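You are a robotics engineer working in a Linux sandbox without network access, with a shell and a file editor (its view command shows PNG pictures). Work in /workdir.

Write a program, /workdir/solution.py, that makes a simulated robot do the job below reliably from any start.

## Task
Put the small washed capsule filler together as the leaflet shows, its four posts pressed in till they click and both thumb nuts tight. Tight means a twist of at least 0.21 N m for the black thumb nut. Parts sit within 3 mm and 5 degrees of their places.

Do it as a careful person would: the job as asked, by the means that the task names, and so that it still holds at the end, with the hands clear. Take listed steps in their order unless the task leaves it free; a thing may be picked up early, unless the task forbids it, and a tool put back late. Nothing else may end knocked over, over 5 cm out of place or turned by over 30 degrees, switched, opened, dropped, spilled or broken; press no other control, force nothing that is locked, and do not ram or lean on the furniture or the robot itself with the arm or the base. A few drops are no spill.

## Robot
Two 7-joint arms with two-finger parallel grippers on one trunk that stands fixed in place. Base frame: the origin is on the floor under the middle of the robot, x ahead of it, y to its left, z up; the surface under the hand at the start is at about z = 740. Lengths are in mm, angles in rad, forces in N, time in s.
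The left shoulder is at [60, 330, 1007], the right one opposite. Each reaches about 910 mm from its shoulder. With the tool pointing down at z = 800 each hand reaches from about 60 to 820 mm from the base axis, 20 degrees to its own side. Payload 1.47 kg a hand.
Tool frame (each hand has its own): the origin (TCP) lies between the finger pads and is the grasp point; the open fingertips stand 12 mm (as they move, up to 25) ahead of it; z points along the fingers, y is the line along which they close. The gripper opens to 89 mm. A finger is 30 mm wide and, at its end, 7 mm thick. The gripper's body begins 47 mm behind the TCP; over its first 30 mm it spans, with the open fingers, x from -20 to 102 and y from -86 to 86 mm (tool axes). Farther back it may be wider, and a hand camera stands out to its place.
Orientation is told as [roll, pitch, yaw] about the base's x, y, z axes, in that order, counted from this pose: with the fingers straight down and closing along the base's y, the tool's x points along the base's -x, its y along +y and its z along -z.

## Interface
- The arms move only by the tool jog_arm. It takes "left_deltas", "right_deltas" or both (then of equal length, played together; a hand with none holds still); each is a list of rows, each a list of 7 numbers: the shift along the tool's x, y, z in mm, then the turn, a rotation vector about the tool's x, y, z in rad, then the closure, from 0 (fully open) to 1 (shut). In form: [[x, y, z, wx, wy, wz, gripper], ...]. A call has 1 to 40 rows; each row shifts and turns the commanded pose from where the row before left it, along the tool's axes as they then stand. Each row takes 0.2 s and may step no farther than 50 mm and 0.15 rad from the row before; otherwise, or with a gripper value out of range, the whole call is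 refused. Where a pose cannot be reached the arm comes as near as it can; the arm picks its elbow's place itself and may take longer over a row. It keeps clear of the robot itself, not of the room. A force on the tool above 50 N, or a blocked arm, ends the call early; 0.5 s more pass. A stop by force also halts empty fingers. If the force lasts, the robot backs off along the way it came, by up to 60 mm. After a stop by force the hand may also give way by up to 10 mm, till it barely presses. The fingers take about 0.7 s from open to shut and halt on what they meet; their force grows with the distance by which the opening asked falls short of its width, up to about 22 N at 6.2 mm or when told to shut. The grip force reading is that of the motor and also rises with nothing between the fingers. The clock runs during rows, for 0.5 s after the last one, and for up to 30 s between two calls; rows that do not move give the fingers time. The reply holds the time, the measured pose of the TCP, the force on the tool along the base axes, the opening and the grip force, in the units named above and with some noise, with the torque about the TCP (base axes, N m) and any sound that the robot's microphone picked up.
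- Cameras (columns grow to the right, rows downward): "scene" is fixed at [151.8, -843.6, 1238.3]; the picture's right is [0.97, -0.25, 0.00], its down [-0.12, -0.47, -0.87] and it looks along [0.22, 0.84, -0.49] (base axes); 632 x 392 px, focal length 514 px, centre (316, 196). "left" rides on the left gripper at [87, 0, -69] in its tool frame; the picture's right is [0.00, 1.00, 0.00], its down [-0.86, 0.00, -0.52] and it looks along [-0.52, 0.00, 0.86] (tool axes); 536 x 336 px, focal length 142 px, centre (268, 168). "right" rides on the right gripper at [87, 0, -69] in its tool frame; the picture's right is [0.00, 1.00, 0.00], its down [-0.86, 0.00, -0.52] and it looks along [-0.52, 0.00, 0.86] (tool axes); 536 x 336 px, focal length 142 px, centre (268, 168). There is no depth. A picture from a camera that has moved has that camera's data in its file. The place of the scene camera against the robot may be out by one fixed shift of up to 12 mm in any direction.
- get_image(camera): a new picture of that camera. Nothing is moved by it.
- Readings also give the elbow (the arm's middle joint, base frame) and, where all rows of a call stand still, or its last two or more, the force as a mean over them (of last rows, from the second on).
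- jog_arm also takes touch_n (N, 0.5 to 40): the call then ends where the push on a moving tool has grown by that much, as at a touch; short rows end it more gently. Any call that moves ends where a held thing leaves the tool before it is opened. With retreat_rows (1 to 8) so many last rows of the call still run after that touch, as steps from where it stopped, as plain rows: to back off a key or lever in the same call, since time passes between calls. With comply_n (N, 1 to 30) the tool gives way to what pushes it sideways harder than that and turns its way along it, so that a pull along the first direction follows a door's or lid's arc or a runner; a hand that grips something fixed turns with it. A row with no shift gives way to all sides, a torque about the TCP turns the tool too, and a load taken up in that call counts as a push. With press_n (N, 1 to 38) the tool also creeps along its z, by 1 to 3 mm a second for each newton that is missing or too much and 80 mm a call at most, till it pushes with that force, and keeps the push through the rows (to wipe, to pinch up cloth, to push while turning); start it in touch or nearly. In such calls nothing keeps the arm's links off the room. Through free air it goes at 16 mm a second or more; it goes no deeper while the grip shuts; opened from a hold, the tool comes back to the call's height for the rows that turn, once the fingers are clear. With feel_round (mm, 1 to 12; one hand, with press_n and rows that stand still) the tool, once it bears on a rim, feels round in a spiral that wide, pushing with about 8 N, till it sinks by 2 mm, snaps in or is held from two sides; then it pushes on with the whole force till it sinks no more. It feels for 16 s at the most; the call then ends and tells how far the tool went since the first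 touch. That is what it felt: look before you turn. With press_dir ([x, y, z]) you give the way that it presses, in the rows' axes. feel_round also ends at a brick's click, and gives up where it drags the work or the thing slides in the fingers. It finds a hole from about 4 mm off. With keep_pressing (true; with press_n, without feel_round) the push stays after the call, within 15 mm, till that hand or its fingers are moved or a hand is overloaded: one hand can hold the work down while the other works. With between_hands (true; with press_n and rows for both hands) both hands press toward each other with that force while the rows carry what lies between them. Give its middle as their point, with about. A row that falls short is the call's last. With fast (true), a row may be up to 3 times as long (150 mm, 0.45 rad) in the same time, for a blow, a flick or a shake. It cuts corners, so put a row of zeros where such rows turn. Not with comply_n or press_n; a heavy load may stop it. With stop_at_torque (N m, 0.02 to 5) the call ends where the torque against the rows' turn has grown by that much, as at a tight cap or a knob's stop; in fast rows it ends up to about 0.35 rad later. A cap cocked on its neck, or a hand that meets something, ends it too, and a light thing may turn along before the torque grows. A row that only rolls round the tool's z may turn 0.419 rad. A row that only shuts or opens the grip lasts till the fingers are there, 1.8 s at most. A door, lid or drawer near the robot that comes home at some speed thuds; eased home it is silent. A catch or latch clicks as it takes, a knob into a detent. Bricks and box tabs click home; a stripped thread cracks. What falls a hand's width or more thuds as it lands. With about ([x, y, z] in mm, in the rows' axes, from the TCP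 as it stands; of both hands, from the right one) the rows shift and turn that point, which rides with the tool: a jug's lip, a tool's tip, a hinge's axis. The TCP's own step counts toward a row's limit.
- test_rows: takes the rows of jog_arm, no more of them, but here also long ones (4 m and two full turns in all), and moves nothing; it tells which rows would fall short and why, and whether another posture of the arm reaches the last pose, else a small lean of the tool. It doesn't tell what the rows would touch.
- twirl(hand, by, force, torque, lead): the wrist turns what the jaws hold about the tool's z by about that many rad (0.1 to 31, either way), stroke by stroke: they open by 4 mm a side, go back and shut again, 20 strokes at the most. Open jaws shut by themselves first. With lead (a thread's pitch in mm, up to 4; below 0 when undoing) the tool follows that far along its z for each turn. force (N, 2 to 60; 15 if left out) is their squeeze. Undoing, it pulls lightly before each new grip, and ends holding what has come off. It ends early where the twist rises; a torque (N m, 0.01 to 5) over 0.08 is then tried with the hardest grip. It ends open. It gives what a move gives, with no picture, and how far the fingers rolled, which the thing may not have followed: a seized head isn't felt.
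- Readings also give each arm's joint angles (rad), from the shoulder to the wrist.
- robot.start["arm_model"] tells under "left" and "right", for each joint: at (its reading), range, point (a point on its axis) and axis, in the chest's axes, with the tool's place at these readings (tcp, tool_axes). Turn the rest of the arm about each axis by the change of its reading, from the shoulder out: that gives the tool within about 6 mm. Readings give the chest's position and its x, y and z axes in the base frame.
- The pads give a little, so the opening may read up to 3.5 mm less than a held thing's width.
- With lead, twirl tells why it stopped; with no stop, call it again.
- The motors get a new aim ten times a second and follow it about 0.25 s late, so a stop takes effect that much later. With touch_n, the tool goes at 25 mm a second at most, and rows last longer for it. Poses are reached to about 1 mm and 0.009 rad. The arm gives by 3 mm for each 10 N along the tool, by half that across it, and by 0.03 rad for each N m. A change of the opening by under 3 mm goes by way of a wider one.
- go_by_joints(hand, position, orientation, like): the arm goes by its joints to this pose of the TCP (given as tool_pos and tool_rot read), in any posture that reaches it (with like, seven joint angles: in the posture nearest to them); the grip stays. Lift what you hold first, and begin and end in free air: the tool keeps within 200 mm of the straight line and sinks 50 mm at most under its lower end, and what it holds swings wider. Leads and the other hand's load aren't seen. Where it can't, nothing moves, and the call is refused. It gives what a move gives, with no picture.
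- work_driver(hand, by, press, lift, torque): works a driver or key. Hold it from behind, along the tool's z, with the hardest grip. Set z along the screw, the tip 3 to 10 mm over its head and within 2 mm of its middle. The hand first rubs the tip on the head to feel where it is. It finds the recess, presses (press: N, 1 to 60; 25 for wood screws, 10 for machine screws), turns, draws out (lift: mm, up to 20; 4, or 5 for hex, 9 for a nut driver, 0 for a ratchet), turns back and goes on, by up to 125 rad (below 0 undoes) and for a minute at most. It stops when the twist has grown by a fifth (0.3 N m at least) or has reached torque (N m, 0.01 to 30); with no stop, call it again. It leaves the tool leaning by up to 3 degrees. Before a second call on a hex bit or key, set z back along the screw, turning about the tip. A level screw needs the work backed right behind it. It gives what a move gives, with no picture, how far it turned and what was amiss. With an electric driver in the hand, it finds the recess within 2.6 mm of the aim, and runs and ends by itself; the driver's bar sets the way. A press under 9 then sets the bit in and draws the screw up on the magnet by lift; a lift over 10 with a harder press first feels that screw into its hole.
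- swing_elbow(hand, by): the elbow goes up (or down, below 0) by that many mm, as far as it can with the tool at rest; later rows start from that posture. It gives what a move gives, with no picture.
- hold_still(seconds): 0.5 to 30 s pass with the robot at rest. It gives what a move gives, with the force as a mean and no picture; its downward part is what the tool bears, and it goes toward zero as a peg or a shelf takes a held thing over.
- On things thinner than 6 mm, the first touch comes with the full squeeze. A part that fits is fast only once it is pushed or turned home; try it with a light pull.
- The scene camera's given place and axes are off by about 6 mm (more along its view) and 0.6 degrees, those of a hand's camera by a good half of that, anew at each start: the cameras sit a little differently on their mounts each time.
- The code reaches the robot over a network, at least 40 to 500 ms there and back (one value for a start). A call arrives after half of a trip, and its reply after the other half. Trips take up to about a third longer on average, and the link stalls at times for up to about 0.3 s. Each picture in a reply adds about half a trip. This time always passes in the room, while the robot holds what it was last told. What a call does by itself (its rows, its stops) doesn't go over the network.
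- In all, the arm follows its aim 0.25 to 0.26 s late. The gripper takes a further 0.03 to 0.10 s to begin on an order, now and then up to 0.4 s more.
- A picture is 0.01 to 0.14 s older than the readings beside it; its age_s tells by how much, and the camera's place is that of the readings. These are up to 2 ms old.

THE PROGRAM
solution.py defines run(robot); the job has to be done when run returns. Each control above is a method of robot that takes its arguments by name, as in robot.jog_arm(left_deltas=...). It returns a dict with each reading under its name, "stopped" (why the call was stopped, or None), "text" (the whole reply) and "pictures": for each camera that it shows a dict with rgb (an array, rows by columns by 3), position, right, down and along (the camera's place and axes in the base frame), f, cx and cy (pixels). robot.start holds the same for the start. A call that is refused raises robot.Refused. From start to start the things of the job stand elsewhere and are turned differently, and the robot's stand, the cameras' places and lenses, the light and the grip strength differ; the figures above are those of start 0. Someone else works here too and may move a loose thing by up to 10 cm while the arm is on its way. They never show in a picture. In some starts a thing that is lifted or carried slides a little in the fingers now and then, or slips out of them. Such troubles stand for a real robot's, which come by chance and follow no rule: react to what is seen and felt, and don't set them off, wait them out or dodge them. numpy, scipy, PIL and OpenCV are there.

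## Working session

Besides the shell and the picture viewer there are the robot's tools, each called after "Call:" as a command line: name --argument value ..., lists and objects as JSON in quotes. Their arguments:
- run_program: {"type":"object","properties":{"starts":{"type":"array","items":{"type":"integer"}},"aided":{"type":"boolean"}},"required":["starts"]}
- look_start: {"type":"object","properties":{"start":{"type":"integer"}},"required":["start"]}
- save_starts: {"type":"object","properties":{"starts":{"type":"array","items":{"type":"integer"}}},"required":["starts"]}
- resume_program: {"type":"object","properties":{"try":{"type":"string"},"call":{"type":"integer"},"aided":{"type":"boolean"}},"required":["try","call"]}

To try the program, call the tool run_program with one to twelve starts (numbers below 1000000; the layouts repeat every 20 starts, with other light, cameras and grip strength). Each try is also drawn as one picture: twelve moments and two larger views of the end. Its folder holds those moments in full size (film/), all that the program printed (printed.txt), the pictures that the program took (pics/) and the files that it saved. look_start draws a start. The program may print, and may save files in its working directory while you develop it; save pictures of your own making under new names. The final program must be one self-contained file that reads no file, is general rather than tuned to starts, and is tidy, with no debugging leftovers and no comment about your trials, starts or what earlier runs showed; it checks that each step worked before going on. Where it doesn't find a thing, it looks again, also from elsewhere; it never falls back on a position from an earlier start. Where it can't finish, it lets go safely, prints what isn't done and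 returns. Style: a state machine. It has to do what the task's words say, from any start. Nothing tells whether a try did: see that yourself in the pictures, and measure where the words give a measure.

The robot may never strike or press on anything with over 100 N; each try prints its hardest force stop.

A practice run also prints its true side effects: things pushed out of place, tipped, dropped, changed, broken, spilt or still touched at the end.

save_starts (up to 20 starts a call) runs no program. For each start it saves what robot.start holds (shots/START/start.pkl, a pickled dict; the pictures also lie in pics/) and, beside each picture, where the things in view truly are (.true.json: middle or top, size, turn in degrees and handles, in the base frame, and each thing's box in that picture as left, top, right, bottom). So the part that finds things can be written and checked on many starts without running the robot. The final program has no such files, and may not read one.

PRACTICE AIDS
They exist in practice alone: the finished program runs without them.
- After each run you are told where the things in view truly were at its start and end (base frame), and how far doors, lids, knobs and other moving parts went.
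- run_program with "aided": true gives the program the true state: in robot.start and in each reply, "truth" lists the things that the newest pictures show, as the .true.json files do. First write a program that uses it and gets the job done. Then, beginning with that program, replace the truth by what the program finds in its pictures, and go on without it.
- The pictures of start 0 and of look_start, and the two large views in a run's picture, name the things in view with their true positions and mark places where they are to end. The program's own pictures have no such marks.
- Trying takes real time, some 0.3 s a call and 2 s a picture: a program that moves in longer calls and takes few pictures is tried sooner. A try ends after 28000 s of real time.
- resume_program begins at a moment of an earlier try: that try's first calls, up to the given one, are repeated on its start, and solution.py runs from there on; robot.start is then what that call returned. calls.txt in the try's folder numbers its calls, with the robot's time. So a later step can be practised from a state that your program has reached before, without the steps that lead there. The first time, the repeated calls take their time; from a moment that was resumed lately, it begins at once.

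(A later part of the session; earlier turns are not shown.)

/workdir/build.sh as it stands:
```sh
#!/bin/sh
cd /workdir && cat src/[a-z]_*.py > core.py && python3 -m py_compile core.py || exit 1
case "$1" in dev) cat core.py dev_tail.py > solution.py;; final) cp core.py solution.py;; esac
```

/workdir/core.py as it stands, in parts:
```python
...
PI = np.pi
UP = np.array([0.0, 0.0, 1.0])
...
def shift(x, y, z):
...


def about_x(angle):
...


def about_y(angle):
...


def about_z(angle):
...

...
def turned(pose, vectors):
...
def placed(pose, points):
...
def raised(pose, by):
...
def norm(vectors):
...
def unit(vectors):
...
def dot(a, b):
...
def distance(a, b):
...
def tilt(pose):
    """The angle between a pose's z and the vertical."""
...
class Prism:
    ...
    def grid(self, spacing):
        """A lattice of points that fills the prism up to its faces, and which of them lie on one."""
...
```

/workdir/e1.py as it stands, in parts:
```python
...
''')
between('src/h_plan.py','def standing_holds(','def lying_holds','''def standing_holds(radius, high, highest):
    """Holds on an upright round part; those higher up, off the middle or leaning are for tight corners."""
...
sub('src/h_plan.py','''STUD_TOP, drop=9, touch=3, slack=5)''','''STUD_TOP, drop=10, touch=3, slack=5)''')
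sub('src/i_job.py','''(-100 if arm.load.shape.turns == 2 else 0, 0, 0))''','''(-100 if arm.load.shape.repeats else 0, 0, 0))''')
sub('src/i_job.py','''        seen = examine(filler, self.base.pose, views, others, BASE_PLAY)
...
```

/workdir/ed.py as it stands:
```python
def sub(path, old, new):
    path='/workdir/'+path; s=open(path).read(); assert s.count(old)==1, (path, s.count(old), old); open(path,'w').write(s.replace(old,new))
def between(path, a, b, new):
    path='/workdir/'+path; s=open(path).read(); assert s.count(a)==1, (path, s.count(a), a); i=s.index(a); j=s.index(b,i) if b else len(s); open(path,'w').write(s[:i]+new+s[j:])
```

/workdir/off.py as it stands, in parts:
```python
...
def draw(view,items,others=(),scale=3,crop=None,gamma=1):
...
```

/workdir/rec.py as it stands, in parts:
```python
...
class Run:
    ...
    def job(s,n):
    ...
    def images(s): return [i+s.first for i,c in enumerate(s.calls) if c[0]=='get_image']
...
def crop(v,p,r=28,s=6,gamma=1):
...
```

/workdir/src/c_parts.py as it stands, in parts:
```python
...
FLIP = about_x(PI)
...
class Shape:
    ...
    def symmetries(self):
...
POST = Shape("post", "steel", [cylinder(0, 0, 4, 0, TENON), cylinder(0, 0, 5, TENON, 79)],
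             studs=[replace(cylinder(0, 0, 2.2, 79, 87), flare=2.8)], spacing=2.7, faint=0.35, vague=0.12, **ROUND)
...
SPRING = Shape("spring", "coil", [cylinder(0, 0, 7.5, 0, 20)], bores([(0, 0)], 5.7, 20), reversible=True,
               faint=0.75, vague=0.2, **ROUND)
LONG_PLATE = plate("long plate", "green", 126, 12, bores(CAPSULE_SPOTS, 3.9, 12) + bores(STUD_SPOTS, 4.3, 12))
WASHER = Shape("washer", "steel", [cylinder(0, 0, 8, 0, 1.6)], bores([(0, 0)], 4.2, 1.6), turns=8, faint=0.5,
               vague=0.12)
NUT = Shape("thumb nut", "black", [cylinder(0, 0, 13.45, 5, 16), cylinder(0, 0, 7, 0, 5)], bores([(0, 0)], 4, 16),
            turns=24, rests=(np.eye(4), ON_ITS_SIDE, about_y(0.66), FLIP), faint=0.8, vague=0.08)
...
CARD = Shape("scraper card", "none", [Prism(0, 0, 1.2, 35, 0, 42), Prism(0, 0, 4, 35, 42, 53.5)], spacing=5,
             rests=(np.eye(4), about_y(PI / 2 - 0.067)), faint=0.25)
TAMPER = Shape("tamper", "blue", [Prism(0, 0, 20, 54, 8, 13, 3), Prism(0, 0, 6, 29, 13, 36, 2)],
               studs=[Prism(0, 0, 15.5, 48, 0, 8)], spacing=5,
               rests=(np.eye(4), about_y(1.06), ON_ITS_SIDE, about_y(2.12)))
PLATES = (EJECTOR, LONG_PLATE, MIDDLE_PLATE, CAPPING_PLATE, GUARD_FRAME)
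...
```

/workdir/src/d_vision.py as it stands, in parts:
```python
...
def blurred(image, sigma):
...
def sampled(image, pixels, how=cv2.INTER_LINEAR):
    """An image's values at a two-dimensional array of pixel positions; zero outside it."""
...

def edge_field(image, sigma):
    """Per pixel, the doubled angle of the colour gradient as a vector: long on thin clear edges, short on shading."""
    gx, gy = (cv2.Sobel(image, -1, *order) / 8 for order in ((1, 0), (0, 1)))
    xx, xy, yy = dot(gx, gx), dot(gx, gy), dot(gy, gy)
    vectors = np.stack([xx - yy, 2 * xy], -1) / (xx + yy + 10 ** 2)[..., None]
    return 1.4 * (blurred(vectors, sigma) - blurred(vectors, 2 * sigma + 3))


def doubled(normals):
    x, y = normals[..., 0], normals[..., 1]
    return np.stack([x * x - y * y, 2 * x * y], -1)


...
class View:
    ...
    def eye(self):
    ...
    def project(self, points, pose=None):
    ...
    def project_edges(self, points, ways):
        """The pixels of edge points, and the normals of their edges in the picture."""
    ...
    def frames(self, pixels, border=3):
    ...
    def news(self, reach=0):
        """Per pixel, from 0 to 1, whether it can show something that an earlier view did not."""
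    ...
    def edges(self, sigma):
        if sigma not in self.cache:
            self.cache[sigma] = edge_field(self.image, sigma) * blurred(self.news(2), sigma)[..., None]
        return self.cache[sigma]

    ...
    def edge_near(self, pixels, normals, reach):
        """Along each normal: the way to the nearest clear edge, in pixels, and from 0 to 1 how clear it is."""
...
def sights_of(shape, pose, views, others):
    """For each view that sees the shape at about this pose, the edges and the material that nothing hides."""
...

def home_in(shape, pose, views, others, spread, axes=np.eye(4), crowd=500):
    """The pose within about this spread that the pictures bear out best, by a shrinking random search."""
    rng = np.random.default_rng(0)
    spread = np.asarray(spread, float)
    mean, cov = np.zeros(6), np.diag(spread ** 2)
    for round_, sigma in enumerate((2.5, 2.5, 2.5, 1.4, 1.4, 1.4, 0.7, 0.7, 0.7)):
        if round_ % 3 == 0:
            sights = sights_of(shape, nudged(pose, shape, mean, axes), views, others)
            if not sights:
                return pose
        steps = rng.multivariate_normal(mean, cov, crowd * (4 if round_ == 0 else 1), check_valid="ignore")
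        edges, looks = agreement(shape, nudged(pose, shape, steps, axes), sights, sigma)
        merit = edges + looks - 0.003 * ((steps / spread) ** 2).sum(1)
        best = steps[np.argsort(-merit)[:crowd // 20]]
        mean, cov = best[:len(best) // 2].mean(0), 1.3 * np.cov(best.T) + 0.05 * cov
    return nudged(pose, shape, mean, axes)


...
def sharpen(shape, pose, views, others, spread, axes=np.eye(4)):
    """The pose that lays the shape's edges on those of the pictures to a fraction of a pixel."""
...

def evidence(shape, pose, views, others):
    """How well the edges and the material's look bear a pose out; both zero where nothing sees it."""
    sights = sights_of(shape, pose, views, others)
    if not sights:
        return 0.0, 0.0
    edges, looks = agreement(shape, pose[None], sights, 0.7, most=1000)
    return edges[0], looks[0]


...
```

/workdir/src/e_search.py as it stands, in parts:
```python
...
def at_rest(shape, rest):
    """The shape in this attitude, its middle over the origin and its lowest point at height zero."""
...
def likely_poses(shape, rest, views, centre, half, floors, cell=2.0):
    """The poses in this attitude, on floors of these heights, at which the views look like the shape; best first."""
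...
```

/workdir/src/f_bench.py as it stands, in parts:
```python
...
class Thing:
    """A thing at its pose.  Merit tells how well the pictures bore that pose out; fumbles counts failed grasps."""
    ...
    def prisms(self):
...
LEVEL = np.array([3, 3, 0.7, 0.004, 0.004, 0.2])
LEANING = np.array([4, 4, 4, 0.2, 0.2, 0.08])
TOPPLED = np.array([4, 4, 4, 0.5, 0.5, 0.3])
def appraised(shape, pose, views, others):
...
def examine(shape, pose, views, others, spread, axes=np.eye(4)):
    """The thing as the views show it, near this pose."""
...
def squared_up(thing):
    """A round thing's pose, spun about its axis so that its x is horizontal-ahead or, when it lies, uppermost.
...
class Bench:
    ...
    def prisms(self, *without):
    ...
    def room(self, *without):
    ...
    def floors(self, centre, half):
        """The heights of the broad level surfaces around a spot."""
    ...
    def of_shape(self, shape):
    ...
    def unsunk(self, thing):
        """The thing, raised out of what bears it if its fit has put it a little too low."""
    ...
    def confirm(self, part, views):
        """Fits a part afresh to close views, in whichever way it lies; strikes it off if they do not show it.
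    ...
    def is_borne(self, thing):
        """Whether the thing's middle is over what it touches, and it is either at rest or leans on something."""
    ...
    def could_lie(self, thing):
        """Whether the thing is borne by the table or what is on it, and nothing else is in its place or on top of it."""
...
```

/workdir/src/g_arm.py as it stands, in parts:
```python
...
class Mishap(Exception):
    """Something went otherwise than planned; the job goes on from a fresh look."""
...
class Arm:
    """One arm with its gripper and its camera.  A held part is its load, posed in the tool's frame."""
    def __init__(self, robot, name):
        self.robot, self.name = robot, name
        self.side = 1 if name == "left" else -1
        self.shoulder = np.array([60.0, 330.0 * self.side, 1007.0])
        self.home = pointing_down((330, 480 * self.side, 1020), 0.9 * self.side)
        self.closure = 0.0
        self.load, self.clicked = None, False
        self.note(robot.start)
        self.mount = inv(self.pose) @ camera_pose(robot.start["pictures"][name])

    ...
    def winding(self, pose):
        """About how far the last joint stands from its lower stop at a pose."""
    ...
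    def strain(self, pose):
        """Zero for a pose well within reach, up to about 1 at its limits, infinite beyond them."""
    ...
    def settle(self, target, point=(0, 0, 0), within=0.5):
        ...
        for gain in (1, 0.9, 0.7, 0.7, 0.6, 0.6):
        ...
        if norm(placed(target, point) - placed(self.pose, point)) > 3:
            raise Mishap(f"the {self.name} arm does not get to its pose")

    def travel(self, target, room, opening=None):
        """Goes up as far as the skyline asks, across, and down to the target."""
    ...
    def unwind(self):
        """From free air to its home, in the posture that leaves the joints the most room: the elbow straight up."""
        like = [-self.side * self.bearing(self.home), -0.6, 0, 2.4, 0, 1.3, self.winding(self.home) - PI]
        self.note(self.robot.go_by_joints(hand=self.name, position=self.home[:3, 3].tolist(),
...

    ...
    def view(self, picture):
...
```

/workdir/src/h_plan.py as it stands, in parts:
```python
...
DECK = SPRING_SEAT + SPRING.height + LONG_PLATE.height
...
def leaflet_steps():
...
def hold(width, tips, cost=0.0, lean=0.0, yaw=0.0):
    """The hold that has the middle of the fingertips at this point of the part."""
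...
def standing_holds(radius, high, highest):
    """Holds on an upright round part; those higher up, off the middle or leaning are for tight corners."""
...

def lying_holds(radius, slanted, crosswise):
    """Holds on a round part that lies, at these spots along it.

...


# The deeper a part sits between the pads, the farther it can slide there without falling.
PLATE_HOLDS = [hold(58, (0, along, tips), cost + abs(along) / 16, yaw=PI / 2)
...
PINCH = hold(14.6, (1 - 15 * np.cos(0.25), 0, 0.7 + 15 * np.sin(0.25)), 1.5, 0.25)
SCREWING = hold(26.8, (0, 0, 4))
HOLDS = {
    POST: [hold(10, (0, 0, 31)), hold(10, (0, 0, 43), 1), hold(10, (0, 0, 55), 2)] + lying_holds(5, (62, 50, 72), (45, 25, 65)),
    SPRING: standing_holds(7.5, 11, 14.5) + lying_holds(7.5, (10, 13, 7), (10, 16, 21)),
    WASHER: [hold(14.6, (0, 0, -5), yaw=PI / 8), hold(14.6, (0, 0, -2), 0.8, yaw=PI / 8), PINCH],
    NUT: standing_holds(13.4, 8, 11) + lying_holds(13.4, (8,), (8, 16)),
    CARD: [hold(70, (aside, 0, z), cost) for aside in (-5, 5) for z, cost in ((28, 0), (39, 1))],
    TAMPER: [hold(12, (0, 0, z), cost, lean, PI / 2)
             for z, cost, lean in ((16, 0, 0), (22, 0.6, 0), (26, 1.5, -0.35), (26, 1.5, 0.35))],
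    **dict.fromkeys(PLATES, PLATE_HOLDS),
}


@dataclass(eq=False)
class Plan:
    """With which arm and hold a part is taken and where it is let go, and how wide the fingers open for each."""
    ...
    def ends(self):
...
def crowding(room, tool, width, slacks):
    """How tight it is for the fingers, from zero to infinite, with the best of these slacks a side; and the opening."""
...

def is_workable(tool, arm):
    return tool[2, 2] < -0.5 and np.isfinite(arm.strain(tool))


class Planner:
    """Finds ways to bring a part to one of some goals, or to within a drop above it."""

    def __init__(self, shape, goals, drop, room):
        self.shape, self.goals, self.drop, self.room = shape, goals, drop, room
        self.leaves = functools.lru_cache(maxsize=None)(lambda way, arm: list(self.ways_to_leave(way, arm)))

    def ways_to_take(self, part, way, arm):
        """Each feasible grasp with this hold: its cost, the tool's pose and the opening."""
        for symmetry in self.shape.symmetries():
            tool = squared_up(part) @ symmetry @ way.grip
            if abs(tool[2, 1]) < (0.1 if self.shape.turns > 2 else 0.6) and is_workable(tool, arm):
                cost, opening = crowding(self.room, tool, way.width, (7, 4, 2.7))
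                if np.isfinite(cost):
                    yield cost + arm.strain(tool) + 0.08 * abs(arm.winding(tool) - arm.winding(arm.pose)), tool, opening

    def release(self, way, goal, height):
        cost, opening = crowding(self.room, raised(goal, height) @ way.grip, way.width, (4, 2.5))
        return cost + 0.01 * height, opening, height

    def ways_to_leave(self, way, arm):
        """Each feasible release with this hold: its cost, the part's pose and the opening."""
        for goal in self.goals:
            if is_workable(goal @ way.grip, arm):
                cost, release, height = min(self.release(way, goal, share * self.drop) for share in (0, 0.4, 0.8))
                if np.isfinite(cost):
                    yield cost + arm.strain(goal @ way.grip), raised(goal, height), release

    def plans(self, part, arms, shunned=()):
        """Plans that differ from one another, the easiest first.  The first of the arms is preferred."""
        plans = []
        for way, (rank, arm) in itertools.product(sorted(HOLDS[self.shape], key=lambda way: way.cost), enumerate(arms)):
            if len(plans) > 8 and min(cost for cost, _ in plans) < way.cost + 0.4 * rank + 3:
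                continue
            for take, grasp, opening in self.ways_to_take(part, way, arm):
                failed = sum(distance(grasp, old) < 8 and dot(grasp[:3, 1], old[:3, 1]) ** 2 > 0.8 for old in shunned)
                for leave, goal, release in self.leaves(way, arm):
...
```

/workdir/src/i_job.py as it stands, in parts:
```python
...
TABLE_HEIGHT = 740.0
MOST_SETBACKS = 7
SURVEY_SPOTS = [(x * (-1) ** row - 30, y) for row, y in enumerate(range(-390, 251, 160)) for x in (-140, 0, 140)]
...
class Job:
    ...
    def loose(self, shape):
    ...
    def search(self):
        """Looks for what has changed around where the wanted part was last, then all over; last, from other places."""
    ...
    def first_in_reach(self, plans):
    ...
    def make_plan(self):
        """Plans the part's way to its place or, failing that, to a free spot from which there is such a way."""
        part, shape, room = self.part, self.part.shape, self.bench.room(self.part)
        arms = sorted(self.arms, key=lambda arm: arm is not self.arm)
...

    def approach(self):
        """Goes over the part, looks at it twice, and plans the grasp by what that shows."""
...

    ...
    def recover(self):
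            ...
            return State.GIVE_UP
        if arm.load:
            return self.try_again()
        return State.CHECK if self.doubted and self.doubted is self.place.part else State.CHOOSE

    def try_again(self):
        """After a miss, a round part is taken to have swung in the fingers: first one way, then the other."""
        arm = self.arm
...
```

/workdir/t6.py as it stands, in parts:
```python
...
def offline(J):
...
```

```bash
cd /workdir; cat > a_.py <<'E'
from ed import *
between('src/h_plan.py','def lying_holds(','# The deeper a part sits','''def lying_holds(width, axis, slanted, crosswise):
    """Holds on a part that lies with its axis this high, at these spots along it.

    At 45 degrees, by the fingers' corners, it can be set upright; from straight above it can only be moved."""
    corner, bottom = 15 * np.sqrt(0.5), 1.3 - axis
    holds = [hold(width, (bottom + corner, 0, z - corner), 1.5 + k / 3, PI / 4) for k, z in enumerate(slanted)]
    holds += [hold(width, (bottom, 0, z), 3 + k / 2, PI / 2) for k, z in enumerate(crosswise)]
    return holds + [spun(way, PI) for way in holds]


def leaning_holds(width, z, leans, depths, asides):
    """Holds on a part that has toppled any way.  The fingertips pass this height on its axis by each depth."""
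    return [hold(width, turned(about_y(side * lean), (side * aside, 0, -depth)) + z * UP,
                 1.5 + lean + 0.6 * k + abs(aside) / 9, side * lean)
            for lean in leans for side in (-1, 1) for k, depth in enumerate(depths) for aside in asides]


def spun(way, angle):
    return replace(way, grip=way.grip @ about_z(angle))


''')
between('src/h_plan.py','HOLDS = {','    **dict.fromkeys(PLATES','''HOLDS = {
    POST: [hold(10, (0, 0, z), cost) for cost, z in enumerate((31, 43, 55))]
    + lying_holds(10, 5, (62, 50, 72), (45, 25, 65, 12, 74)),
    SPRING: standing_holds(7.5, 11, 14.5) + lying_holds(15, 7.5, (10, 13, 7), (10, 16, 4, 21, -1))
    + [spun(hold(20, (-6.2, 0, 10), 5, PI / 2), side * PI / 2) for side in (-1, 1)],
    WASHER: [hold(14.6, (0, 0, -5), yaw=PI / 8), hold(14.6, (0, 0, -2), 0.8, yaw=PI / 8), PINCH],
    NUT: standing_holds(13.4, 8, 11) + leaning_holds(26.8, 10.5, (0.5, 0.8, 1.1, 1.57, 2.35), (8, 4), (0, -4, 4, -9, 9)),
    CARD: [hold(70, (aside, 0, z), cost) for aside in (-5, 5) for z, cost in ((28, 0), (39, 1))]
    + lying_holds(70, 3.6, (47,), (47, 35)),
    TAMPER: [hold(12, (0, 0, z), cost, lean, PI / 2)
             for z, cost, lean in ((16, 0, 0), (22, 0.6, 0), (26, 1.5, -0.35), (26, 1.5, 0.35))]
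    + leaning_holds(58, 30, (0.5, 0.8, 1.57), (6, 3), (0, -4)),
''')
between('src/h_plan.py','def is_workable(',None,'''def is_workable(tool, arm):
    return tool[2, 2] < -0.5 and np.isfinite(arm.strain(tool))


@dataclass(eq=False)
class Goal:
    """Poses in any of which a part may be left, and how far above them it may be let go."""
    poses: list
    drop: float = 0.0


class Planner:
    """Finds ways to bring a part to a goal.  The first of the arms is preferred; grasps tried before are shunned."""

    def __init__(self, part, bench, arms, shunned):
        self.part, self.shape, self.bench, self.room = part, part.shape, bench, bench.room(part)
        self.arms, self.shunned = arms, shunned
        self.takes, self.leaves = (functools.lru_cache(maxsize=None)(lambda *given, ways=ways: list(ways(*given)))
                                   for ways in (self.ways_to_take, self.ways_to_leave))

    def ways_to_take(self, part, way, arm):
        """Each feasible grasp with this hold: its cost, the tool's pose and the opening."""
        for tool in squared_up(part) @ np.array(self.shape.symmetries()) @ way.grip:
            if abs(tool[2, 1]) < (0.14 if self.shape.turns > 2 else 0.6) and is_workable(tool, arm):
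                cost, opening = crowding(self.room, tool, way.width, (7, 4, 2.7))
                cost += sum(distance(tool, old) < 8 and dot(tool[:3, 1], old[:3, 1]) ** 2 > 0.8 for old in self.shunned)
                if np.isfinite(cost):
                    yield cost + arm.strain(tool) + 0.08 * abs(arm.winding(tool) - arm.winding(arm.pose)), tool, opening

    def release(self, way, pose, height):
        cost, opening = crowding(self.room, raised(pose, height) @ way.grip, way.width, (4, 2.5))
        return cost + 0.01 * height, opening, height

    def ways_to_leave(self, goal, way, arm):
        """Each feasible release with this hold: its cost, the part's pose and the opening."""
        for pose in goal.poses:
            tool = pose @ way.grip
            if abs(tool[2, 1]) < 0.14 and is_workable(tool, arm):
                heights = {share * goal.drop for share in (0, 0.4, 0.8)}
                cost, release, height = min(self.release(way, pose, height) for height in heights)
                if np.isfinite(cost):
                    yield cost + arm.strain(tool), raised(pose, height), release

    def plans(self, part, goal):
        """Plans that differ from one another, the easiest first."""
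        plans, ways = [], sorted(HOLDS[self.shape], key=lambda way: way.cost)
        for way, (rank, arm) in itertools.product(ways, enumerate(self.arms)):
            if len(plans) > 8 and min(cost for cost, _ in plans) < way.cost + 0.4 * rank + 3:
                continue
            for take, grasp, opening in self.takes(part, way, arm):
                for leave, pose, release in self.leaves(goal, way, arm):
                    turning = abs(arm.winding(pose @ way.grip) - arm.winding(grasp))
                    cost = way.cost + take + leave + 0.1 * turning + 0.4 * rank
                    plans.append((cost, Plan(arm, way, grasp, opening, pose, release)))
        distinct = []
        for _, plan in sorted(plans, key=lambda entry: entry[0]):
            alike = [old for old in distinct if old.arm is plan.arm]
            if len(alike) < 8 and not any(np.allclose(plan.attitudes, old.attitudes, atol=0.4) for old in alike):
                distinct.append(plan)
        return distinct

    def free_spots(self, rest):
        """Poses in which the part would rest thus on the board or the table with ample room, the nearest first."""
        shape, middle, board = self.shape, self.part.middle, self.bench.board
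        spots = placed(board.pose, [(x, y, 0) for x in range(-140, 170, 25) for y in range(-450, 450, 25)])
        margins = 22 * np.array([(0, 0, 0), (1, 0, 0), (-1, 0, 0), (0, 1, 0), (0, -1, 0)])
        for at in spots[np.argsort(norm(spots - middle))]:
            near = self.room.solids.near(at, shape.size + 130)
            for yaw in np.arange(8 if shape.turns <= 2 or tilt(rest) else 1) * PI / 4:
                resting = about_z(yaw) @ at_rest(shape, rest)
                heights = near.heights((placed(resting, shape.bulk)[:, None] + margins).reshape(-1, 3) + at)
                if np.ptp(heights) < 1 and heights[0] < self.bench.board_top + 1 and norm((at - middle)[:2]) > 25:
                    yield shift(at[0], at[1], heights[0]) @ resting

    def detours(self, goal):
        """Plans that bring the part to a free spot from which there is a way to the goal."""
        for rest in self.shape.rests[:2]:
            for spot in itertools.islice(self.free_spots(rest), 0, 200, 7):
                plans = self.plans(self.part, Goal([spot @ symmetry for symmetry in self.shape.symmetries()]))
                if plans and self.plans(Thing(self.shape, spot), goal):
                    yield from plans[:3]


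''')
between('src/i_job.py','''        part, shape, room = self.part, self.part.shape''','''    def approach(self):''','''        shape = self.part.shape
        planner = Planner(self.part, self.bench, sorted(self.arms, key=lambda arm: arm is not self.arm), self.shunned)
        goal = Goal([self.base.pose @ self.place.pose @ turn for turn in shape.symmetries()[:shape.turns]],
                    self.place.drop)
        direct = self.first_in_reach(planner.plans(self.part, goal))
        self.plan = direct or self.first_in_reach(itertools.islice(planner.detours(goal), 24))
        self.direct = direct is not None
        return self.plan

''')
# re-unwind
sub('src/g_arm.py','''        self.load, self.clicked = None, False''','''        self.load, self.clicked, self.tangled = None, False, False''')
sub('src/g_arm.py','''            raise Mishap(f"the {self.name} arm does not get to its pose")''','''            self.tangled = True
            raise Mishap(f"the {self.name} arm does not get to its pose")''')
sub('src/g_arm.py','''        like = [-self.side''','''        self.tangled = False
        like = [-self.side''')
sub('src/i_job.py','''        if arm.load:
            return self.try_again()
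''','''        if arm.load:
            return self.try_again()
        if arm.tangled:
            arm.travel(arm.home, self.bench.room())
            arm.unwind()
''')
sub('src/i_job.py','MOST_SETBACKS = 7','MOST_SETBACKS = 9')
E
python3 a_.py; ./build.sh dev; cat > a_.py <<'E'
from rec import *
from t6 import offline
import time
core.Arm.tangled=False
def show(J):
    t=time.time(); p=J.make_plan()
    if p is None: print('  NONE',round(time.time()-t,1)); return
    print('  ',J.direct,p.arm.name,HOLDS[J.part.shape].index(p.hold),'cost',round(p.hold.cost,1),p.opening,p.release,'goal',p.goal[:3,3],p.goal[:3,2],'toolz',p.ends[:,:3,2].round(2).tolist(),round(time.time()-t,1)); return p
R=Run('029_start16'); J=offline(R.job(449))
vs=[R.view(n,J) for n in R.images() if 443<n<=449]
J.part=part=min(J.loose(NUT),key=lambda p:norm(p.middle-(562,-194,753))); J.place=J.steps[5][0]
t=time.time(); print(J.bench.confirm(part,vs),part.merit,part.middle,part.pose[:3,2],time.time()-t)
p=show(J)
if p and not J.direct: part.pose=p.goal; show(J)
R=Run('018_start19'); J=offline(R.job(120)); c=np.array([573,-365,752.])
vs=[R.view(n,J) for n in R.images() if n<130]
vs=sorted([v for v in vs if v.frames(v.project(c),20)],key=lambda v:norm(v.eye-c))[:4]
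for q in J.bench.of_shape(NUT): J.bench.parts.remove(q)
f=J.bench.search(NUT,vs[2:],c,(60,60),J.bench.ground,3); print([(q.merit,q.middle,q.pose[:3,2]) for q in f])
J.part=part=f[0]; J.bench.parts.append(part); J.place=leaflet_steps()[5][0]; J.shunned=[]
J.bench.parts.append(Thing(LONG_PLATE,J.base.pose@shift(0,0,DECK-12)))
t=time.time(); print(J.bench.confirm(part,vs),part.merit,part.middle,part.pose[:3,2],np.degrees(tilt(part.pose)),time.time()-t)
p=show(J)
if p and not J.direct: part.pose=p.goal; show(J)
R=Run('029_start9'); J=offline(R.job(585))
for a,b in ((572,578),(578,585)):
    vs=[R.view(n,J) for n in R.images() if a<n<=b]; part=Thing(NUT,shift(199,-168,740)); J.bench.parts.append(part)
    print(J.bench.confirm(part,vs),part.merit,part.middle,part.pose[:3,2]); 
    if part in J.bench.parts: J.bench.parts.remove(part)
E
python3 a_.py
```

```text
True 1.1003271364388434 [ 561.77 -193.17  753.11] [ 1.   -0.08 -0.  ] 2.5131802558898926
   False right 77 cost 4.1 40.8 34.8 goal [ 486.89 -189.98  765.31] [1. 0. 0.] toolz [[-0.0, 0.0, -1.0], [-0.0, 0.0, -1.0]] 3.1
   True right 43 cost 3.9 40.8 34.8 goal [ 443.75 -152.38  817.8 ] [0. 0. 1.] toolz [[-0.7, -0.0, -0.72], [0.72, -0.0, -0.7]] 1.0
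[(np.float64(1.2396590850127347), array([ 573.18, -364.14,  749.04]), array([-0.1 , -0.61,  0.79])), (np.float64(0.7447342775854734), array([ 572.2 , -358.62,  764.43]), array([-0.31, -0.95, -0.  ])), (np.float64(0.5354458950051002), array([ 557.69, -319.28,  765.17]), array([ 0.06, -1.  ,  0.  ]))]
True 1.1949203018232475 [ 572.9  -365.43  747.55] [-0.  0.  1.] 0.024100753690688752 5.540460824966431
   True right 5 cost 1.9 40.8 34.8 goal [ 494.74 -151.76  815.  ] [0. 0. 1.] toolz [[0.0, -0.0, -1.0], [-0.0, 0.0, -1.0]] 0.9
True 1.2789251260620262 [ 199.09 -167.62  749.09] [-0.  0.  1.]
True 1.3630435798829885 [ 198.76 -168.02  748.9 ] [-0. -0.  1.]
```

```bash
cd /workdir; cat > a_.py <<'E'
from rec import *
from t6 import offline
R=Run('018_start19'); J=offline(R.job(120)); c=np.array([573,-365,752.]); B=J.bench
vs=[R.view(n,J) for n in R.images() if n<130]
vs=sorted([v for v in vs if v.frames(v.project(c),20)],key=lambda v:norm(v.eye-c))[:4]
for q in B.of_shape(NUT): B.parts.remove(q)
o=B.prisms()
def say(t): print(round(t.merit,2),np.round(evidence(NUT,t.pose,vs,o),2),t.middle,t.pose[:3,2],round(np.degrees(tilt(t.pose))),B.could_lie(t),B.is_borne(t))
for rest in NUT.rests:
    for p in itertools.islice(likely_poses(NUT,rest,vs,c,(28,28),B.floors(c,(16,16))),2):
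        say(Thing(NUT,p)); t=examine(NUT,p,vs,o,LEVEL); say(t); t=examine(NUT,t.pose,vs,o,TOPPLED); say(t); say(B.unsunk(t)); print()
print(B.board.pose)
E
python3 a_.py
```

```text
0.0 [0.39 0.78] [ 573. -365.  748.] [0. 0. 1.] 0 True True
1.19 [0.4 0.8] [ 572.87 -365.41  747.46] [-0.  0.  1.] 0 True True
1.2 [0.4 0.8] [ 572.98 -365.44  747.48] [-0.02 -0.    1.  ] 1 True True
1.2 [0.39 0.8 ] [ 572.98 -365.44  748.13] [-0.02 -0.    1.  ] 1 True True

0.0 [0.1 0.6] [ 573. -355.  760.] [0. 0. 1.] 0 True True
0.83 [0.11 0.72] [ 572.12 -361.14  759.19] [-0.  0.  1.] 0 False False
1.2 [0.4 0.8] [ 572.89 -365.51  747.68] [-0.02  0.01  1.  ] 1 True True
1.2 [0.39 0.8 ] [ 572.89 -365.51  748.17] [-0.02  0.01  1.  ] 1 True True

0.0 [0.06 0.61] [ 577.   -367.    753.31] [1. 0. 0.] 90 True True
0.74 [0.12 0.62] [ 578.   -367.49  752.71] [ 0.97 -0.25 -0.  ] 90 True True
0.97 [0.17 0.8 ] [ 571.44 -363.7   750.01] [ 0.57 -0.71 -0.42] 115 False True
0.97 [0.14 0.8 ] [ 571.44 -363.7   752.39] [ 0.57 -0.71 -0.42] 115 True True

0.0 [0.08 0.52] [ 567.   -367.    753.31] [1. 0. 0.] 90 True True
0.71 [0.1  0.61] [ 577.25 -367.77  752.27] [ 0.99 -0.14  0.  ] 90 True True
0.96 [0.17 0.79] [ 571.55 -363.64  750.14] [ 0.54 -0.73 -0.42] 115 False True
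0.96 [0.13 0.79] [ 571.55 -363.64  752.53] [ 0.54 -0.73 -0.42] 115 True True

0.0 [0.19 0.82] [ 575.   -367.    750.61] [-0.43  0.43  0.79] 38 True True
1.05 [0.23 0.82] [ 574.   -368.22  750.45] [-0.37  0.49  0.79] 38 True True
1.18 [0.36 0.82] [ 573.4  -366.61  749.81] [-0.14  0.21  0.97] 15 True True
1.18 [0.33 0.8 ] [ 573.4  -366.61  751.2 ] [-0.14  0.21  0.97] 15 True True

0.0 [0.05 0.6 ] [ 575.   -357.    762.61] [-0.43  0.43  0.79] 38 True True
0.81 [0.15 0.67] [ 573.9  -363.95  760.46] [-0.39  0.48  0.79] 38 False False
1.17 [0.36 0.81] [ 572.96 -367.04  750.78] [-0.06  0.26  0.96] 16 True True
1.17 [0.33 0.8 ] [ 572.96 -367.04  751.42] [-0.06  0.26  0.96] 16 True True

0.0 [0.24 0.78] [ 573. -369.  748.] [ 0. -0. -1.] 180 True True
1.07 [0.27 0.8 ] [ 572.73 -367.65  749.81] [ 0. -0. -1.] 180 True True
1.1 [0.29 0.81] [ 572.88 -365.49  752.65] [ 0.01 -0.02 -1.  ] 179 False False
1.1 [0.29 0.81] [ 572.88 -365.49  752.94] [ 0.01 -0.02 -1.  ] 179 False False

0.0 [0.14 0.7 ] [ 573. -361.  760.] [ 0. -0. -1.] 180 False False
0.94 [0.18 0.76] [ 572.78 -363.49  757.67] [ 0. -0. -1.] 180 False False
1.1 [0.29 0.81] [ 572.94 -365.43  752.5 ] [ 0.01 -0.02 -1.  ] 179 False False
1.1 [0.29 0.81] [ 572.94 -365.43  753.  ] [ 0.01 -0.02 -1.  ] 179 False False

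[[  1.     0.     0.   434.86]
 [ -0.     1.    -0.   -39.69]
 [ -0.     0.     1.   740.  ]
 [  0.     0.     0.     1.  ]]
```

```bash
cd /workdir; cat > a_.py <<'E'
from rec import *
from t6 import offline
R=Run('018_start19'); J=offline(R.job(120)); c=np.array([573,-365,752.]); B=J.bench
vs=[R.view(n,J) for n in R.images() if n<130]
vs=sorted([v for v in vs if v.frames(v.project(c),20)],key=lambda v:norm(v.eye-c))[:4]
for q in B.of_shape(NUT): B.parts.remove(q)
o=B.prisms()
def say(t): print(round(t.merit,2),[np.round(evidence(NUT,t.pose,[v],o),2) for v in vs],t.middle,t.pose[:3,2],round(np.degrees(tilt(t.pose))),B.could_lie(t),B.is_borne(t))
a=examine(NUT,shift(573,-365,740),vs,o,LEVEL); say(a)
b=examine(NUT,shift(*c)@about_x(1.0)@shift(0,0,-8),vs,o,LEANING); say(b)
grid([draw(v,[(NUT,t.pose)],scale=6,crop=26,gamma=.6) for t in (a,b) for v in vs],'v/a.png',4,1)
E
python3 a_.py
```

```text
1.19 [array([0.3 , 0.76]), array([0.51, 0.91]), array([0.32, 0.75]), array([0.49, 0.77])] [ 572.87 -365.41  747.46] [-0.  0.  1.] 0 True True
1.2 [array([0.31, 0.64]), array([0.46, 0.93]), array([0.6 , 0.77]), array([0.47, 0.71])] [ 572.96 -364.89  752.78] [-0.13 -0.84  0.53] 58 True True
```

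View /workdir/v/a.png

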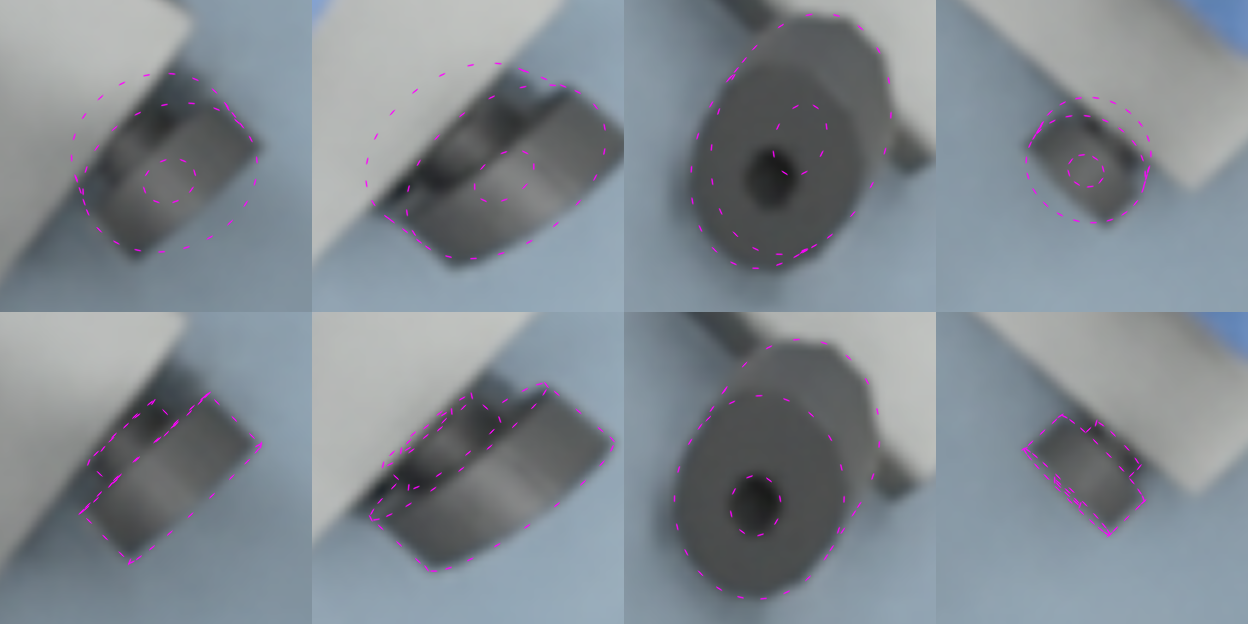

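```bash
cd /workdir; cat t9.py; cat > sn.py <<'E'
from rec import *
def snug(shape,pose,views,others,w=0.7):
    out=[];ws=[]
    for s in sights_of(shape,pose,views,others):
        px,n=s.view.project_edges(placed(pose,s.points),turned(pose,s.ways))
        way,clear=s.view.edge_near(px,n,1.5)
        along=np.maximum(dot(unit(sampled(s.view.edges(0.7),(px+way[:,None]*n)[None])[0]),doubled(n)),0)
        out.append(np.mean(clear*along**2*np.exp(-(way/w)**2))); ws.append(len(px)/norm(s.view.eye-pose[:3,3]))
    return np.average(out,0,ws) if out else 0
E
cat > a_.py <<'E'
from sn import *
from t6 import offline
import time
def multi(shape,c,vs,B):
    o=B.prisms(); res=[]; t0=time.time()
    atts=[np.eye(4),FLIP]+[about_z(k*PI/4)@about_y(t) for t in (0.66,1.3) for k in range(8)]
    for a in atts:
        t=examine(shape,shift(*c)@a@shift(*-shape.middle),vs,o,np.array([3,3,3,.25,.25,.25])); res.append((snug(shape,t.pose,vs,o),t))
    res.sort(key=lambda e:-e[0]); print('time',time.time()-t0)
    for s,t in res[:7]: print(f'{s:.2f} m{t.merit:.2f}',np.round(evidence(shape,t.pose,vs,o),2),t.middle,t.pose[:3,2],round(np.degrees(tilt(t.pose))),B.could_lie(B.unsunk(t)))
R=Run('018_start19'); J=offline(R.job(120)); c=np.array([573,-365,752.]); B=J.bench
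vs=[R.view(n,J) for n in R.images() if n<130]
vs=sorted([v for v in vs if v.frames(v.project(c),20)],key=lambda v:norm(v.eye-c))[:4]
for q in B.of_shape(NUT): B.parts.remove(q)
multi(NUT,c-(0,0,3),vs,B); multi(NUT,c-(0,0,3),vs[:2],B)
R=Run('029_start16'); J=offline(R.job(449)); B=J.bench
vs=[R.view(n,J) for n in R.images() if 443<n<=449]
for q in B.of_shape(NUT): B.parts.remove(q)
multi(NUT,(562,-194,750),vs,B)
R=Run('029_start7'); J=offline(R.job(584)); B=J.bench
vs=[R.view(n,J) for n in R.images() if 578<n<=584]
for q in B.of_shape(NUT): B.parts.remove(q)
multi(NUT,(337,-268,750),vs,B)
R=Run('029_start9'); J=offline(R.job(585)); B=J.bench
vs=[R.view(n,J) for n in R.images() if 578<n<=585]
for q in B.of_shape(NUT): B.parts.remove(q)
multi(NUT,(199,-168,750),vs,B)
E
python3 a_.py
```

```text
# lying post: convergence and direction
from rec import *
import core, time
CASES=[]
for run,job,sets,p,ang in (('028_start1001',123,[(119,122),(149,151),(165,167)],(457,36.6,774.7),None),('028_start1007',134,[(138,140),(143,146)],(464,29.3,774.7),None)):
    R=Run(run); J=R.job(job); part=min(J.loose(POST),key=lambda q:norm(q.middle-p)); J.bench.parts.remove(part)
    allv=[R.view(n,J) for s in sets for n in s]
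    pose=J.bench.rested(POST,part.pose); t=examine(POST,pose,allv,J.bench.prisms(),LEVEL)
    print(run,t.middle,t.pose[:3,2],t.merit,[x['yaw'] for x in allv[0].truth if norm(np.array(x['centre'])-p)<3])
    for s in sets: CASES.append((J,[R.view(n,J) for n in s],t.pose))
rng=np.random.default_rng(0)
for J,V,P in CASES:
    O=J.bench.prisms(); F=P@shift(0,0,87)@FLIP
    print('ev',np.array(evidence(POST,P,V,O)),'flip',np.array(evidence(POST,F,V,O)),end=' | ')
    for k in range(6):
        q=nudged(P if k%2 else F,POST,rng.normal(0,1,6)*(2.5,2.5,0,0,0,.06),np.eye(4)); part=Thing(POST,q); J.bench.parts.append(part)
        ok=J.bench.confirm(part,V)
        if ok: J.bench.parts.remove(part)
        print(f"{norm(part.middle-placed(P,POST.middle)):.1f}{'' if dot(part.pose[:3,2],P[:3,2])>0 else 'F'}{'' if ok else 'X'}/{part.merit:.2f}/{np.degrees(tilt(part.pose)):.0f}",end=' ')
    print()
time 9.967235088348389
0.34 m1.16 [0.39 0.76] [ 573.13 -363.56  751.95] [-0.11 -0.91  0.4 ] 67 True
0.33 m1.18 [0.39 0.79] [ 573.06 -363.56  751.99] [-0.12 -0.91  0.4 ] 67 True
0.32 m1.16 [0.38 0.78] [ 573.06 -363.43  751.84] [-0.11 -0.92  0.38] 68 True
0.26 m1.13 [0.36 0.77] [ 572.69 -366.2   749.59] [-0.05 -0.31  0.95] 18 True
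0.26 m1.21 [0.4  0.81] [ 573.   -365.43  747.49] [-0.01  0.01  1.  ] 1 True
0.26 m1.20 [0.36 0.83] [ 572.59 -365.96  749.13] [-0.03 -0.33  0.95] 19 True
0.25 m1.19 [0.4 0.8] [ 572.91 -365.4   747.4 ] [-0.01  0.    1.  ] 0 True
time 4.8165810108184814
0.35 m1.22 [0.39 0.83] [ 573.15 -362.82  752.97] [-0.13 -0.91  0.4 ] 66 True
0.33 m1.21 [0.39 0.82] [ 573.36 -362.47  753.07] [-0.14 -0.91  0.38] 68 True
0.33 m1.23 [0.38 0.85] [ 573.16 -362.45  753.01] [-0.12 -0.92  0.38] 68 True
0.27 m1.22 [0.36 0.86] [ 572.75 -365.74  749.62] [-0.03 -0.34  0.94] 20 True
0.26 m1.17 [0.36 0.81] [ 572.71 -365.82  749.68] [-0.02 -0.34  0.94] 20 True
0.25 m1.22 [0.36 0.86] [ 572.61 -365.48  749.45] [ 0.01 -0.35  0.94] 20 True
0.24 m1.19 [0.37 0.82] [ 572.75 -366.08  746.69] [0.03 0.03 1.  ] 2 True
time 5.900911808013916
0.57 m1.13 [0.59 0.54] [ 561.74 -193.2   753.04] [ 1.   -0.07 -0.01] 90 True
0.55 m1.11 [0.57 0.54] [ 561.77 -193.24  753.07] [ 1.   -0.07 -0.  ] 90 False
0.55 m1.11 [0.57 0.54] [ 561.76 -193.23  753.17] [ 1.   -0.07 -0.  ] 90 False
0.42 m1.01 [0.46 0.54] [ 566.81 -193.55  753.18] [-1.    0.07  0.  ] 90 False
0.25 m0.82 [0.26 0.56] [ 559.09 -193.61  748.99] [0.36 0.09 0.93] 22 True
0.24 m0.87 [0.27 0.6 ] [ 558.01 -193.71  749.59] [0.54 0.09 0.84] 33 True
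0.23 m0.84 [0.24 0.6 ] [ 561.78 -193.2   753.66] [-0.45  0.03  0.89] 27 False
time 5.836061477661133
0.48 m0.97 [0.5  0.48] [ 337.41 -266.88  750.34] [-0.06 -0.41  0.91] 24 True
0.48 m0.87 [0.49 0.38] [ 337.73 -266.97  750.07] [-0.12 -0.39  0.91] 24 True
0.48 m0.99 [0.5 0.5] [ 337.6  -266.94  750.34] [-0.09 -0.41  0.91] 25 True
0.46 m0.89 [0.5 0.4] [ 337.85 -266.97  750.25] [-0.14 -0.38  0.91] 24 True
0.46 m0.99 [0.49 0.51] [ 337.22 -266.77  750.59] [-0.04 -0.43  0.9 ] 25 True
0.44 m0.95 [0.5  0.45] [ 337.15 -266.91  750.2 ] [-0.02 -0.39  0.92] 23 True
0.42 m0.95 [0.5  0.45] [ 337.09 -266.8   750.44] [-0.01 -0.43  0.9 ] 25 True
time 7.515764951705933
0.57 m1.31 [0.56 0.75] [ 199.15 -167.99  749.12] [-0.07 -0.01  1.  ] 4 False
0.56 m1.38 [0.58 0.8 ] [ 198.98 -167.99  749.14] [-0.04 -0.    1.  ] 2 True
0.56 m1.34 [0.55 0.79] [ 199.18 -167.97  749.21] [-0.08 -0.01  1.  ] 4 False
0.55 m1.39 [0.58 0.81] [ 199.12 -168.02  749.17] [-0.06 -0.    1.  ] 4 False
0.53 m1.38 [0.58 0.8 ] [ 198.53 -167.26  749.31] [ 0.01 -0.11  0.99] 7 False
0.51 m1.24 [0.55 0.69] [ 199.   -168.76  749.4 ] [-0.06  0.11  0.99] 7 False
0.50 m1.34 [0.56 0.78] [ 199.27 -168.39  749.04] [-0.08  0.06  0.99] 6 False
```

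```bash
cd /workdir; cat > a_.py <<'E'
from ed import *
between('src/d_vision.py','def edge_field(image, sigma):','def doubled(normals):','''def gradients(image):
    return tuple(cv2.Sobel(image, -1, *order) / 8 for order in ((1, 0), (0, 1)))


def edge_field(image, sigma):
    """Per pixel, the doubled angle of the colour gradient as a vector: long on thin clear edges, short on shading.

    The edges are widened by sigma; with none they are thinned to their very crests, and faint ones count as well."""
    gx, gy = gradients(image)
    xx, xy, yy = dot(gx, gx), dot(gx, gy), dot(gy, gy)
    vectors = np.stack([xx - yy, 2 * xy], -1) / (xx + yy + (10 if sigma else 6) ** 2)[..., None]
    if sigma:
        return 1.4 * (blurred(vectors, sigma) - blurred(vectors, 2 * sigma + 3))
    sx, sy = gradients(0.5 * np.log(xx + yy + 1))
    flank = (sx * sx * xx + 2 * sx * sy * xy + sy * sy * yy) / (xx + yy + 1e-6)
    return vectors * np.exp(-10 * flank)[..., None]


''')
sub('src/d_vision.py','''blurred(self.news(2), sigma)[..., None]''','''blurred(self.news(2), sigma or 0.5)[..., None]''')
sub('src/d_vision.py','''axes=np.eye(4), crowd=500):''','''axes=np.eye(4), crowd=500, widths=(2.5, 1.4, 0.7)):''')
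sub('src/d_vision.py','''enumerate((2.5, 2.5, 2.5, 1.4, 1.4, 1.4, 0.7, 0.7, 0.7)):''','''enumerate(np.repeat(widths, 3)):''')
sub('src/d_vision.py','''def evidence(shape, pose, views, others):''','''def evidence(shape, pose, views, others, sigma=0.7):''')
sub('src/d_vision.py','''sights, 0.7, most=1000)''','''sights, sigma, most=1000)''')
E
python3 a_.py; ./build.sh dev; cat > a_.py <<'E'
from sn import *
from t6 import offline
import time
def multi(shape,c,vs,B):
    o=B.prisms(); res=[]; t0=time.time()
    atts=[np.eye(4),FLIP]+[about_z(k*PI/3)@about_y(t) for t in (0.6,1.3) for k in range(6)]
    for a in atts:
        p=home_in(shape,shift(*c)@a@shift(*-shape.middle),vs,o,np.array([3,3,3,.25,.25,.25]),crowd=250,widths=(1.4,0,0)); res.append((evidence(shape,p,vs,o,0)[0],appraised(shape,p,vs,o)))
    res.sort(key=lambda e:-e[0]); print('time',time.time()-t0)
    p=sharpen(shape,res[0][1].pose,vs,o,np.array([2,2,2,.1,.1,.1])); res.insert(0,(evidence(shape,p,vs,o,0)[0],appraised(shape,p,vs,o)))
    for s,t in res[:7]: print(f'{s:.2f} {snug(shape,t.pose,vs,o):.2f} m{t.merit:.2f}',np.round(evidence(shape,t.pose,vs,o),2),t.middle,t.pose[:3,2],round(np.degrees(tilt(t.pose))),B.could_lie(B.unsunk(t)))
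R=Run('018_start19'); J=offline(R.job(120)); c=np.array([573,-365,752.]); B=J.bench
vs=[R.view(n,J) for n in R.images() if n<130]
vs=sorted([v for v in vs if v.frames(v.project(c),20)],key=lambda v:norm(v.eye-c))[:4]
for q in B.of_shape(NUT): B.parts.remove(q)
multi(NUT,c-(0,0,3),vs,B); multi(NUT,c-(0,0,3),vs[:2],B)
ims=[]
for v in vs:
    v.rgb=(255*np.clip(norm(v.edges(0)),0,1)).astype('uint8')[...,None].repeat(3,-1); ims.append(crop(v,c,26,6))
grid(ims,'v/a.png',4,1)
R=Run('029_start16'); J=offline(R.job(449)); B=J.bench
vs=[R.view(n,J) for n in R.images() if 443<n<=449]
for q in B.of_shape(NUT): B.parts.remove(q)
multi(NUT,(562,-194,750),vs,B)
R=Run('029_start7'); J=offline(R.job(584)); B=J.bench
vs=[R.view(n,J) for n in R.images() if 578<n<=584]
for q in B.of_shape(NUT): B.parts.remove(q)
multi(NUT,(337,-268,750),vs,B)
E
python3 a_.py
```

```text
time 3.5038981437683105
0.22 0.27 m1.18 [0.37 0.81] [ 572.66 -366.21  749.43] [-0.04 -0.31  0.95] 18 True
0.23 0.25 m1.18 [0.35 0.83] [ 572.47 -366.33  748.41] [-0.01 -0.35  0.94] 20 True
0.23 0.25 m1.19 [0.39 0.8 ] [ 572.88 -365.6   747.53] [-0.01 -0.03  1.  ] 2 True
0.21 0.19 m1.12 [0.3  0.82] [ 572.58 -368.06  747.96] [0.03 0.48 0.87] 29 True
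0.21 0.24 m1.13 [0.35 0.78] [ 573.9  -365.86  748.03] [-0.18  0.03  0.98] 10 True
0.20 0.23 m1.19 [0.34 0.85] [ 572.38 -365.97  748.7 ] [ 0.04 -0.38  0.92] 23 True
0.20 0.28 m1.13 [0.35 0.78] [ 573.6  -362.99  751.85] [-0.18 -0.92  0.34] 70 True
time 1.646470546722412
0.24 0.27 m0.94 [0.2  0.74] [ 577.89 -366.95  748.17] [-0.98  0.21  0.07] 86 False
0.24 0.25 m0.94 [0.2  0.74] [ 577.99 -366.79  748.73] [-0.98  0.2   0.08] 86 False
0.22 0.31 m1.21 [0.38 0.83] [ 573.74 -362.16  752.74] [-0.18 -0.92  0.34] 70 True
0.22 0.26 m1.18 [0.38 0.81] [ 572.76 -366.03  746.96] [0.03 0.02 1.  ] 2 True
0.22 0.25 m1.20 [0.39 0.81] [ 572.67 -366.09  747.44] [0.05 0.05 1.  ] 4 True
0.22 0.27 m1.21 [0.36 0.86] [ 572.69 -365.56  749.61] [ 0.   -0.36  0.93] 21 True
0.20 0.30 m1.20 [0.35 0.86] [ 573.15 -362.07  753.02] [-0.08 -0.93  0.36] 69 True
time 2.7106313705444336
0.24 0.53 m1.07 [0.51 0.56] [ 561.97 -193.24  753.61] [ 1.   -0.06  0.01] 89 True
0.27 0.43 m1.09 [0.51 0.58] [ 562.72 -193.35  752.92] [ 1.   -0.03  0.06] 86 False
0.22 0.41 m0.98 [0.45 0.53] [ 566.89 -193.46  752.74] [-1.    0.06 -0.  ] 90 True
0.16 0.22 m0.78 [0.24 0.54] [ 561.01 -193.72  749.53] [0.15 0.08 0.98] 10 True
0.14 0.20 m0.85 [0.25 0.6 ] [ 557.98 -193.15  748.08] [-0.01  0.78  0.62] 52 True
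0.14 0.19 m0.84 [0.23 0.6 ] [ 557.76 -193.46  747.74] [0.   0.72 0.7 ] 46 True
0.13 0.19 m0.81 [0.21 0.6 ] [ 558.07 -191.03  748.04] [0.14 0.9  0.41] 66 True
time 2.471743106842041
0.34 0.48 m0.99 [0.49 0.5 ] [ 337.62 -266.86  750.36] [-0.1  -0.41  0.91] 25 True
0.34 0.46 m0.98 [0.49 0.5 ] [ 337.5  -266.86  750.76] [-0.09 -0.42  0.9 ] 25 True
0.34 0.43 m0.96 [0.47 0.49] [ 337.43 -266.63  751.61] [-0.09 -0.44  0.89] 27 True
0.29 0.41 m0.99 [0.49 0.5 ] [ 336.71 -266.61  751.3 ] [ 0.04 -0.46  0.89] 27 True
0.28 0.32 m0.98 [0.45 0.54] [ 337.89 -269.3   749.14] [-0.09  0.07  0.99] 7 True
0.27 0.30 m0.86 [0.39 0.46] [ 336.06 -268.65  749.69] [ 0.13 -0.17  0.98] 12 True
0.27 0.28 m0.88 [0.41 0.46] [ 338.01 -269.76  745.34] [-0.09  0.08  0.99] 7 True
```

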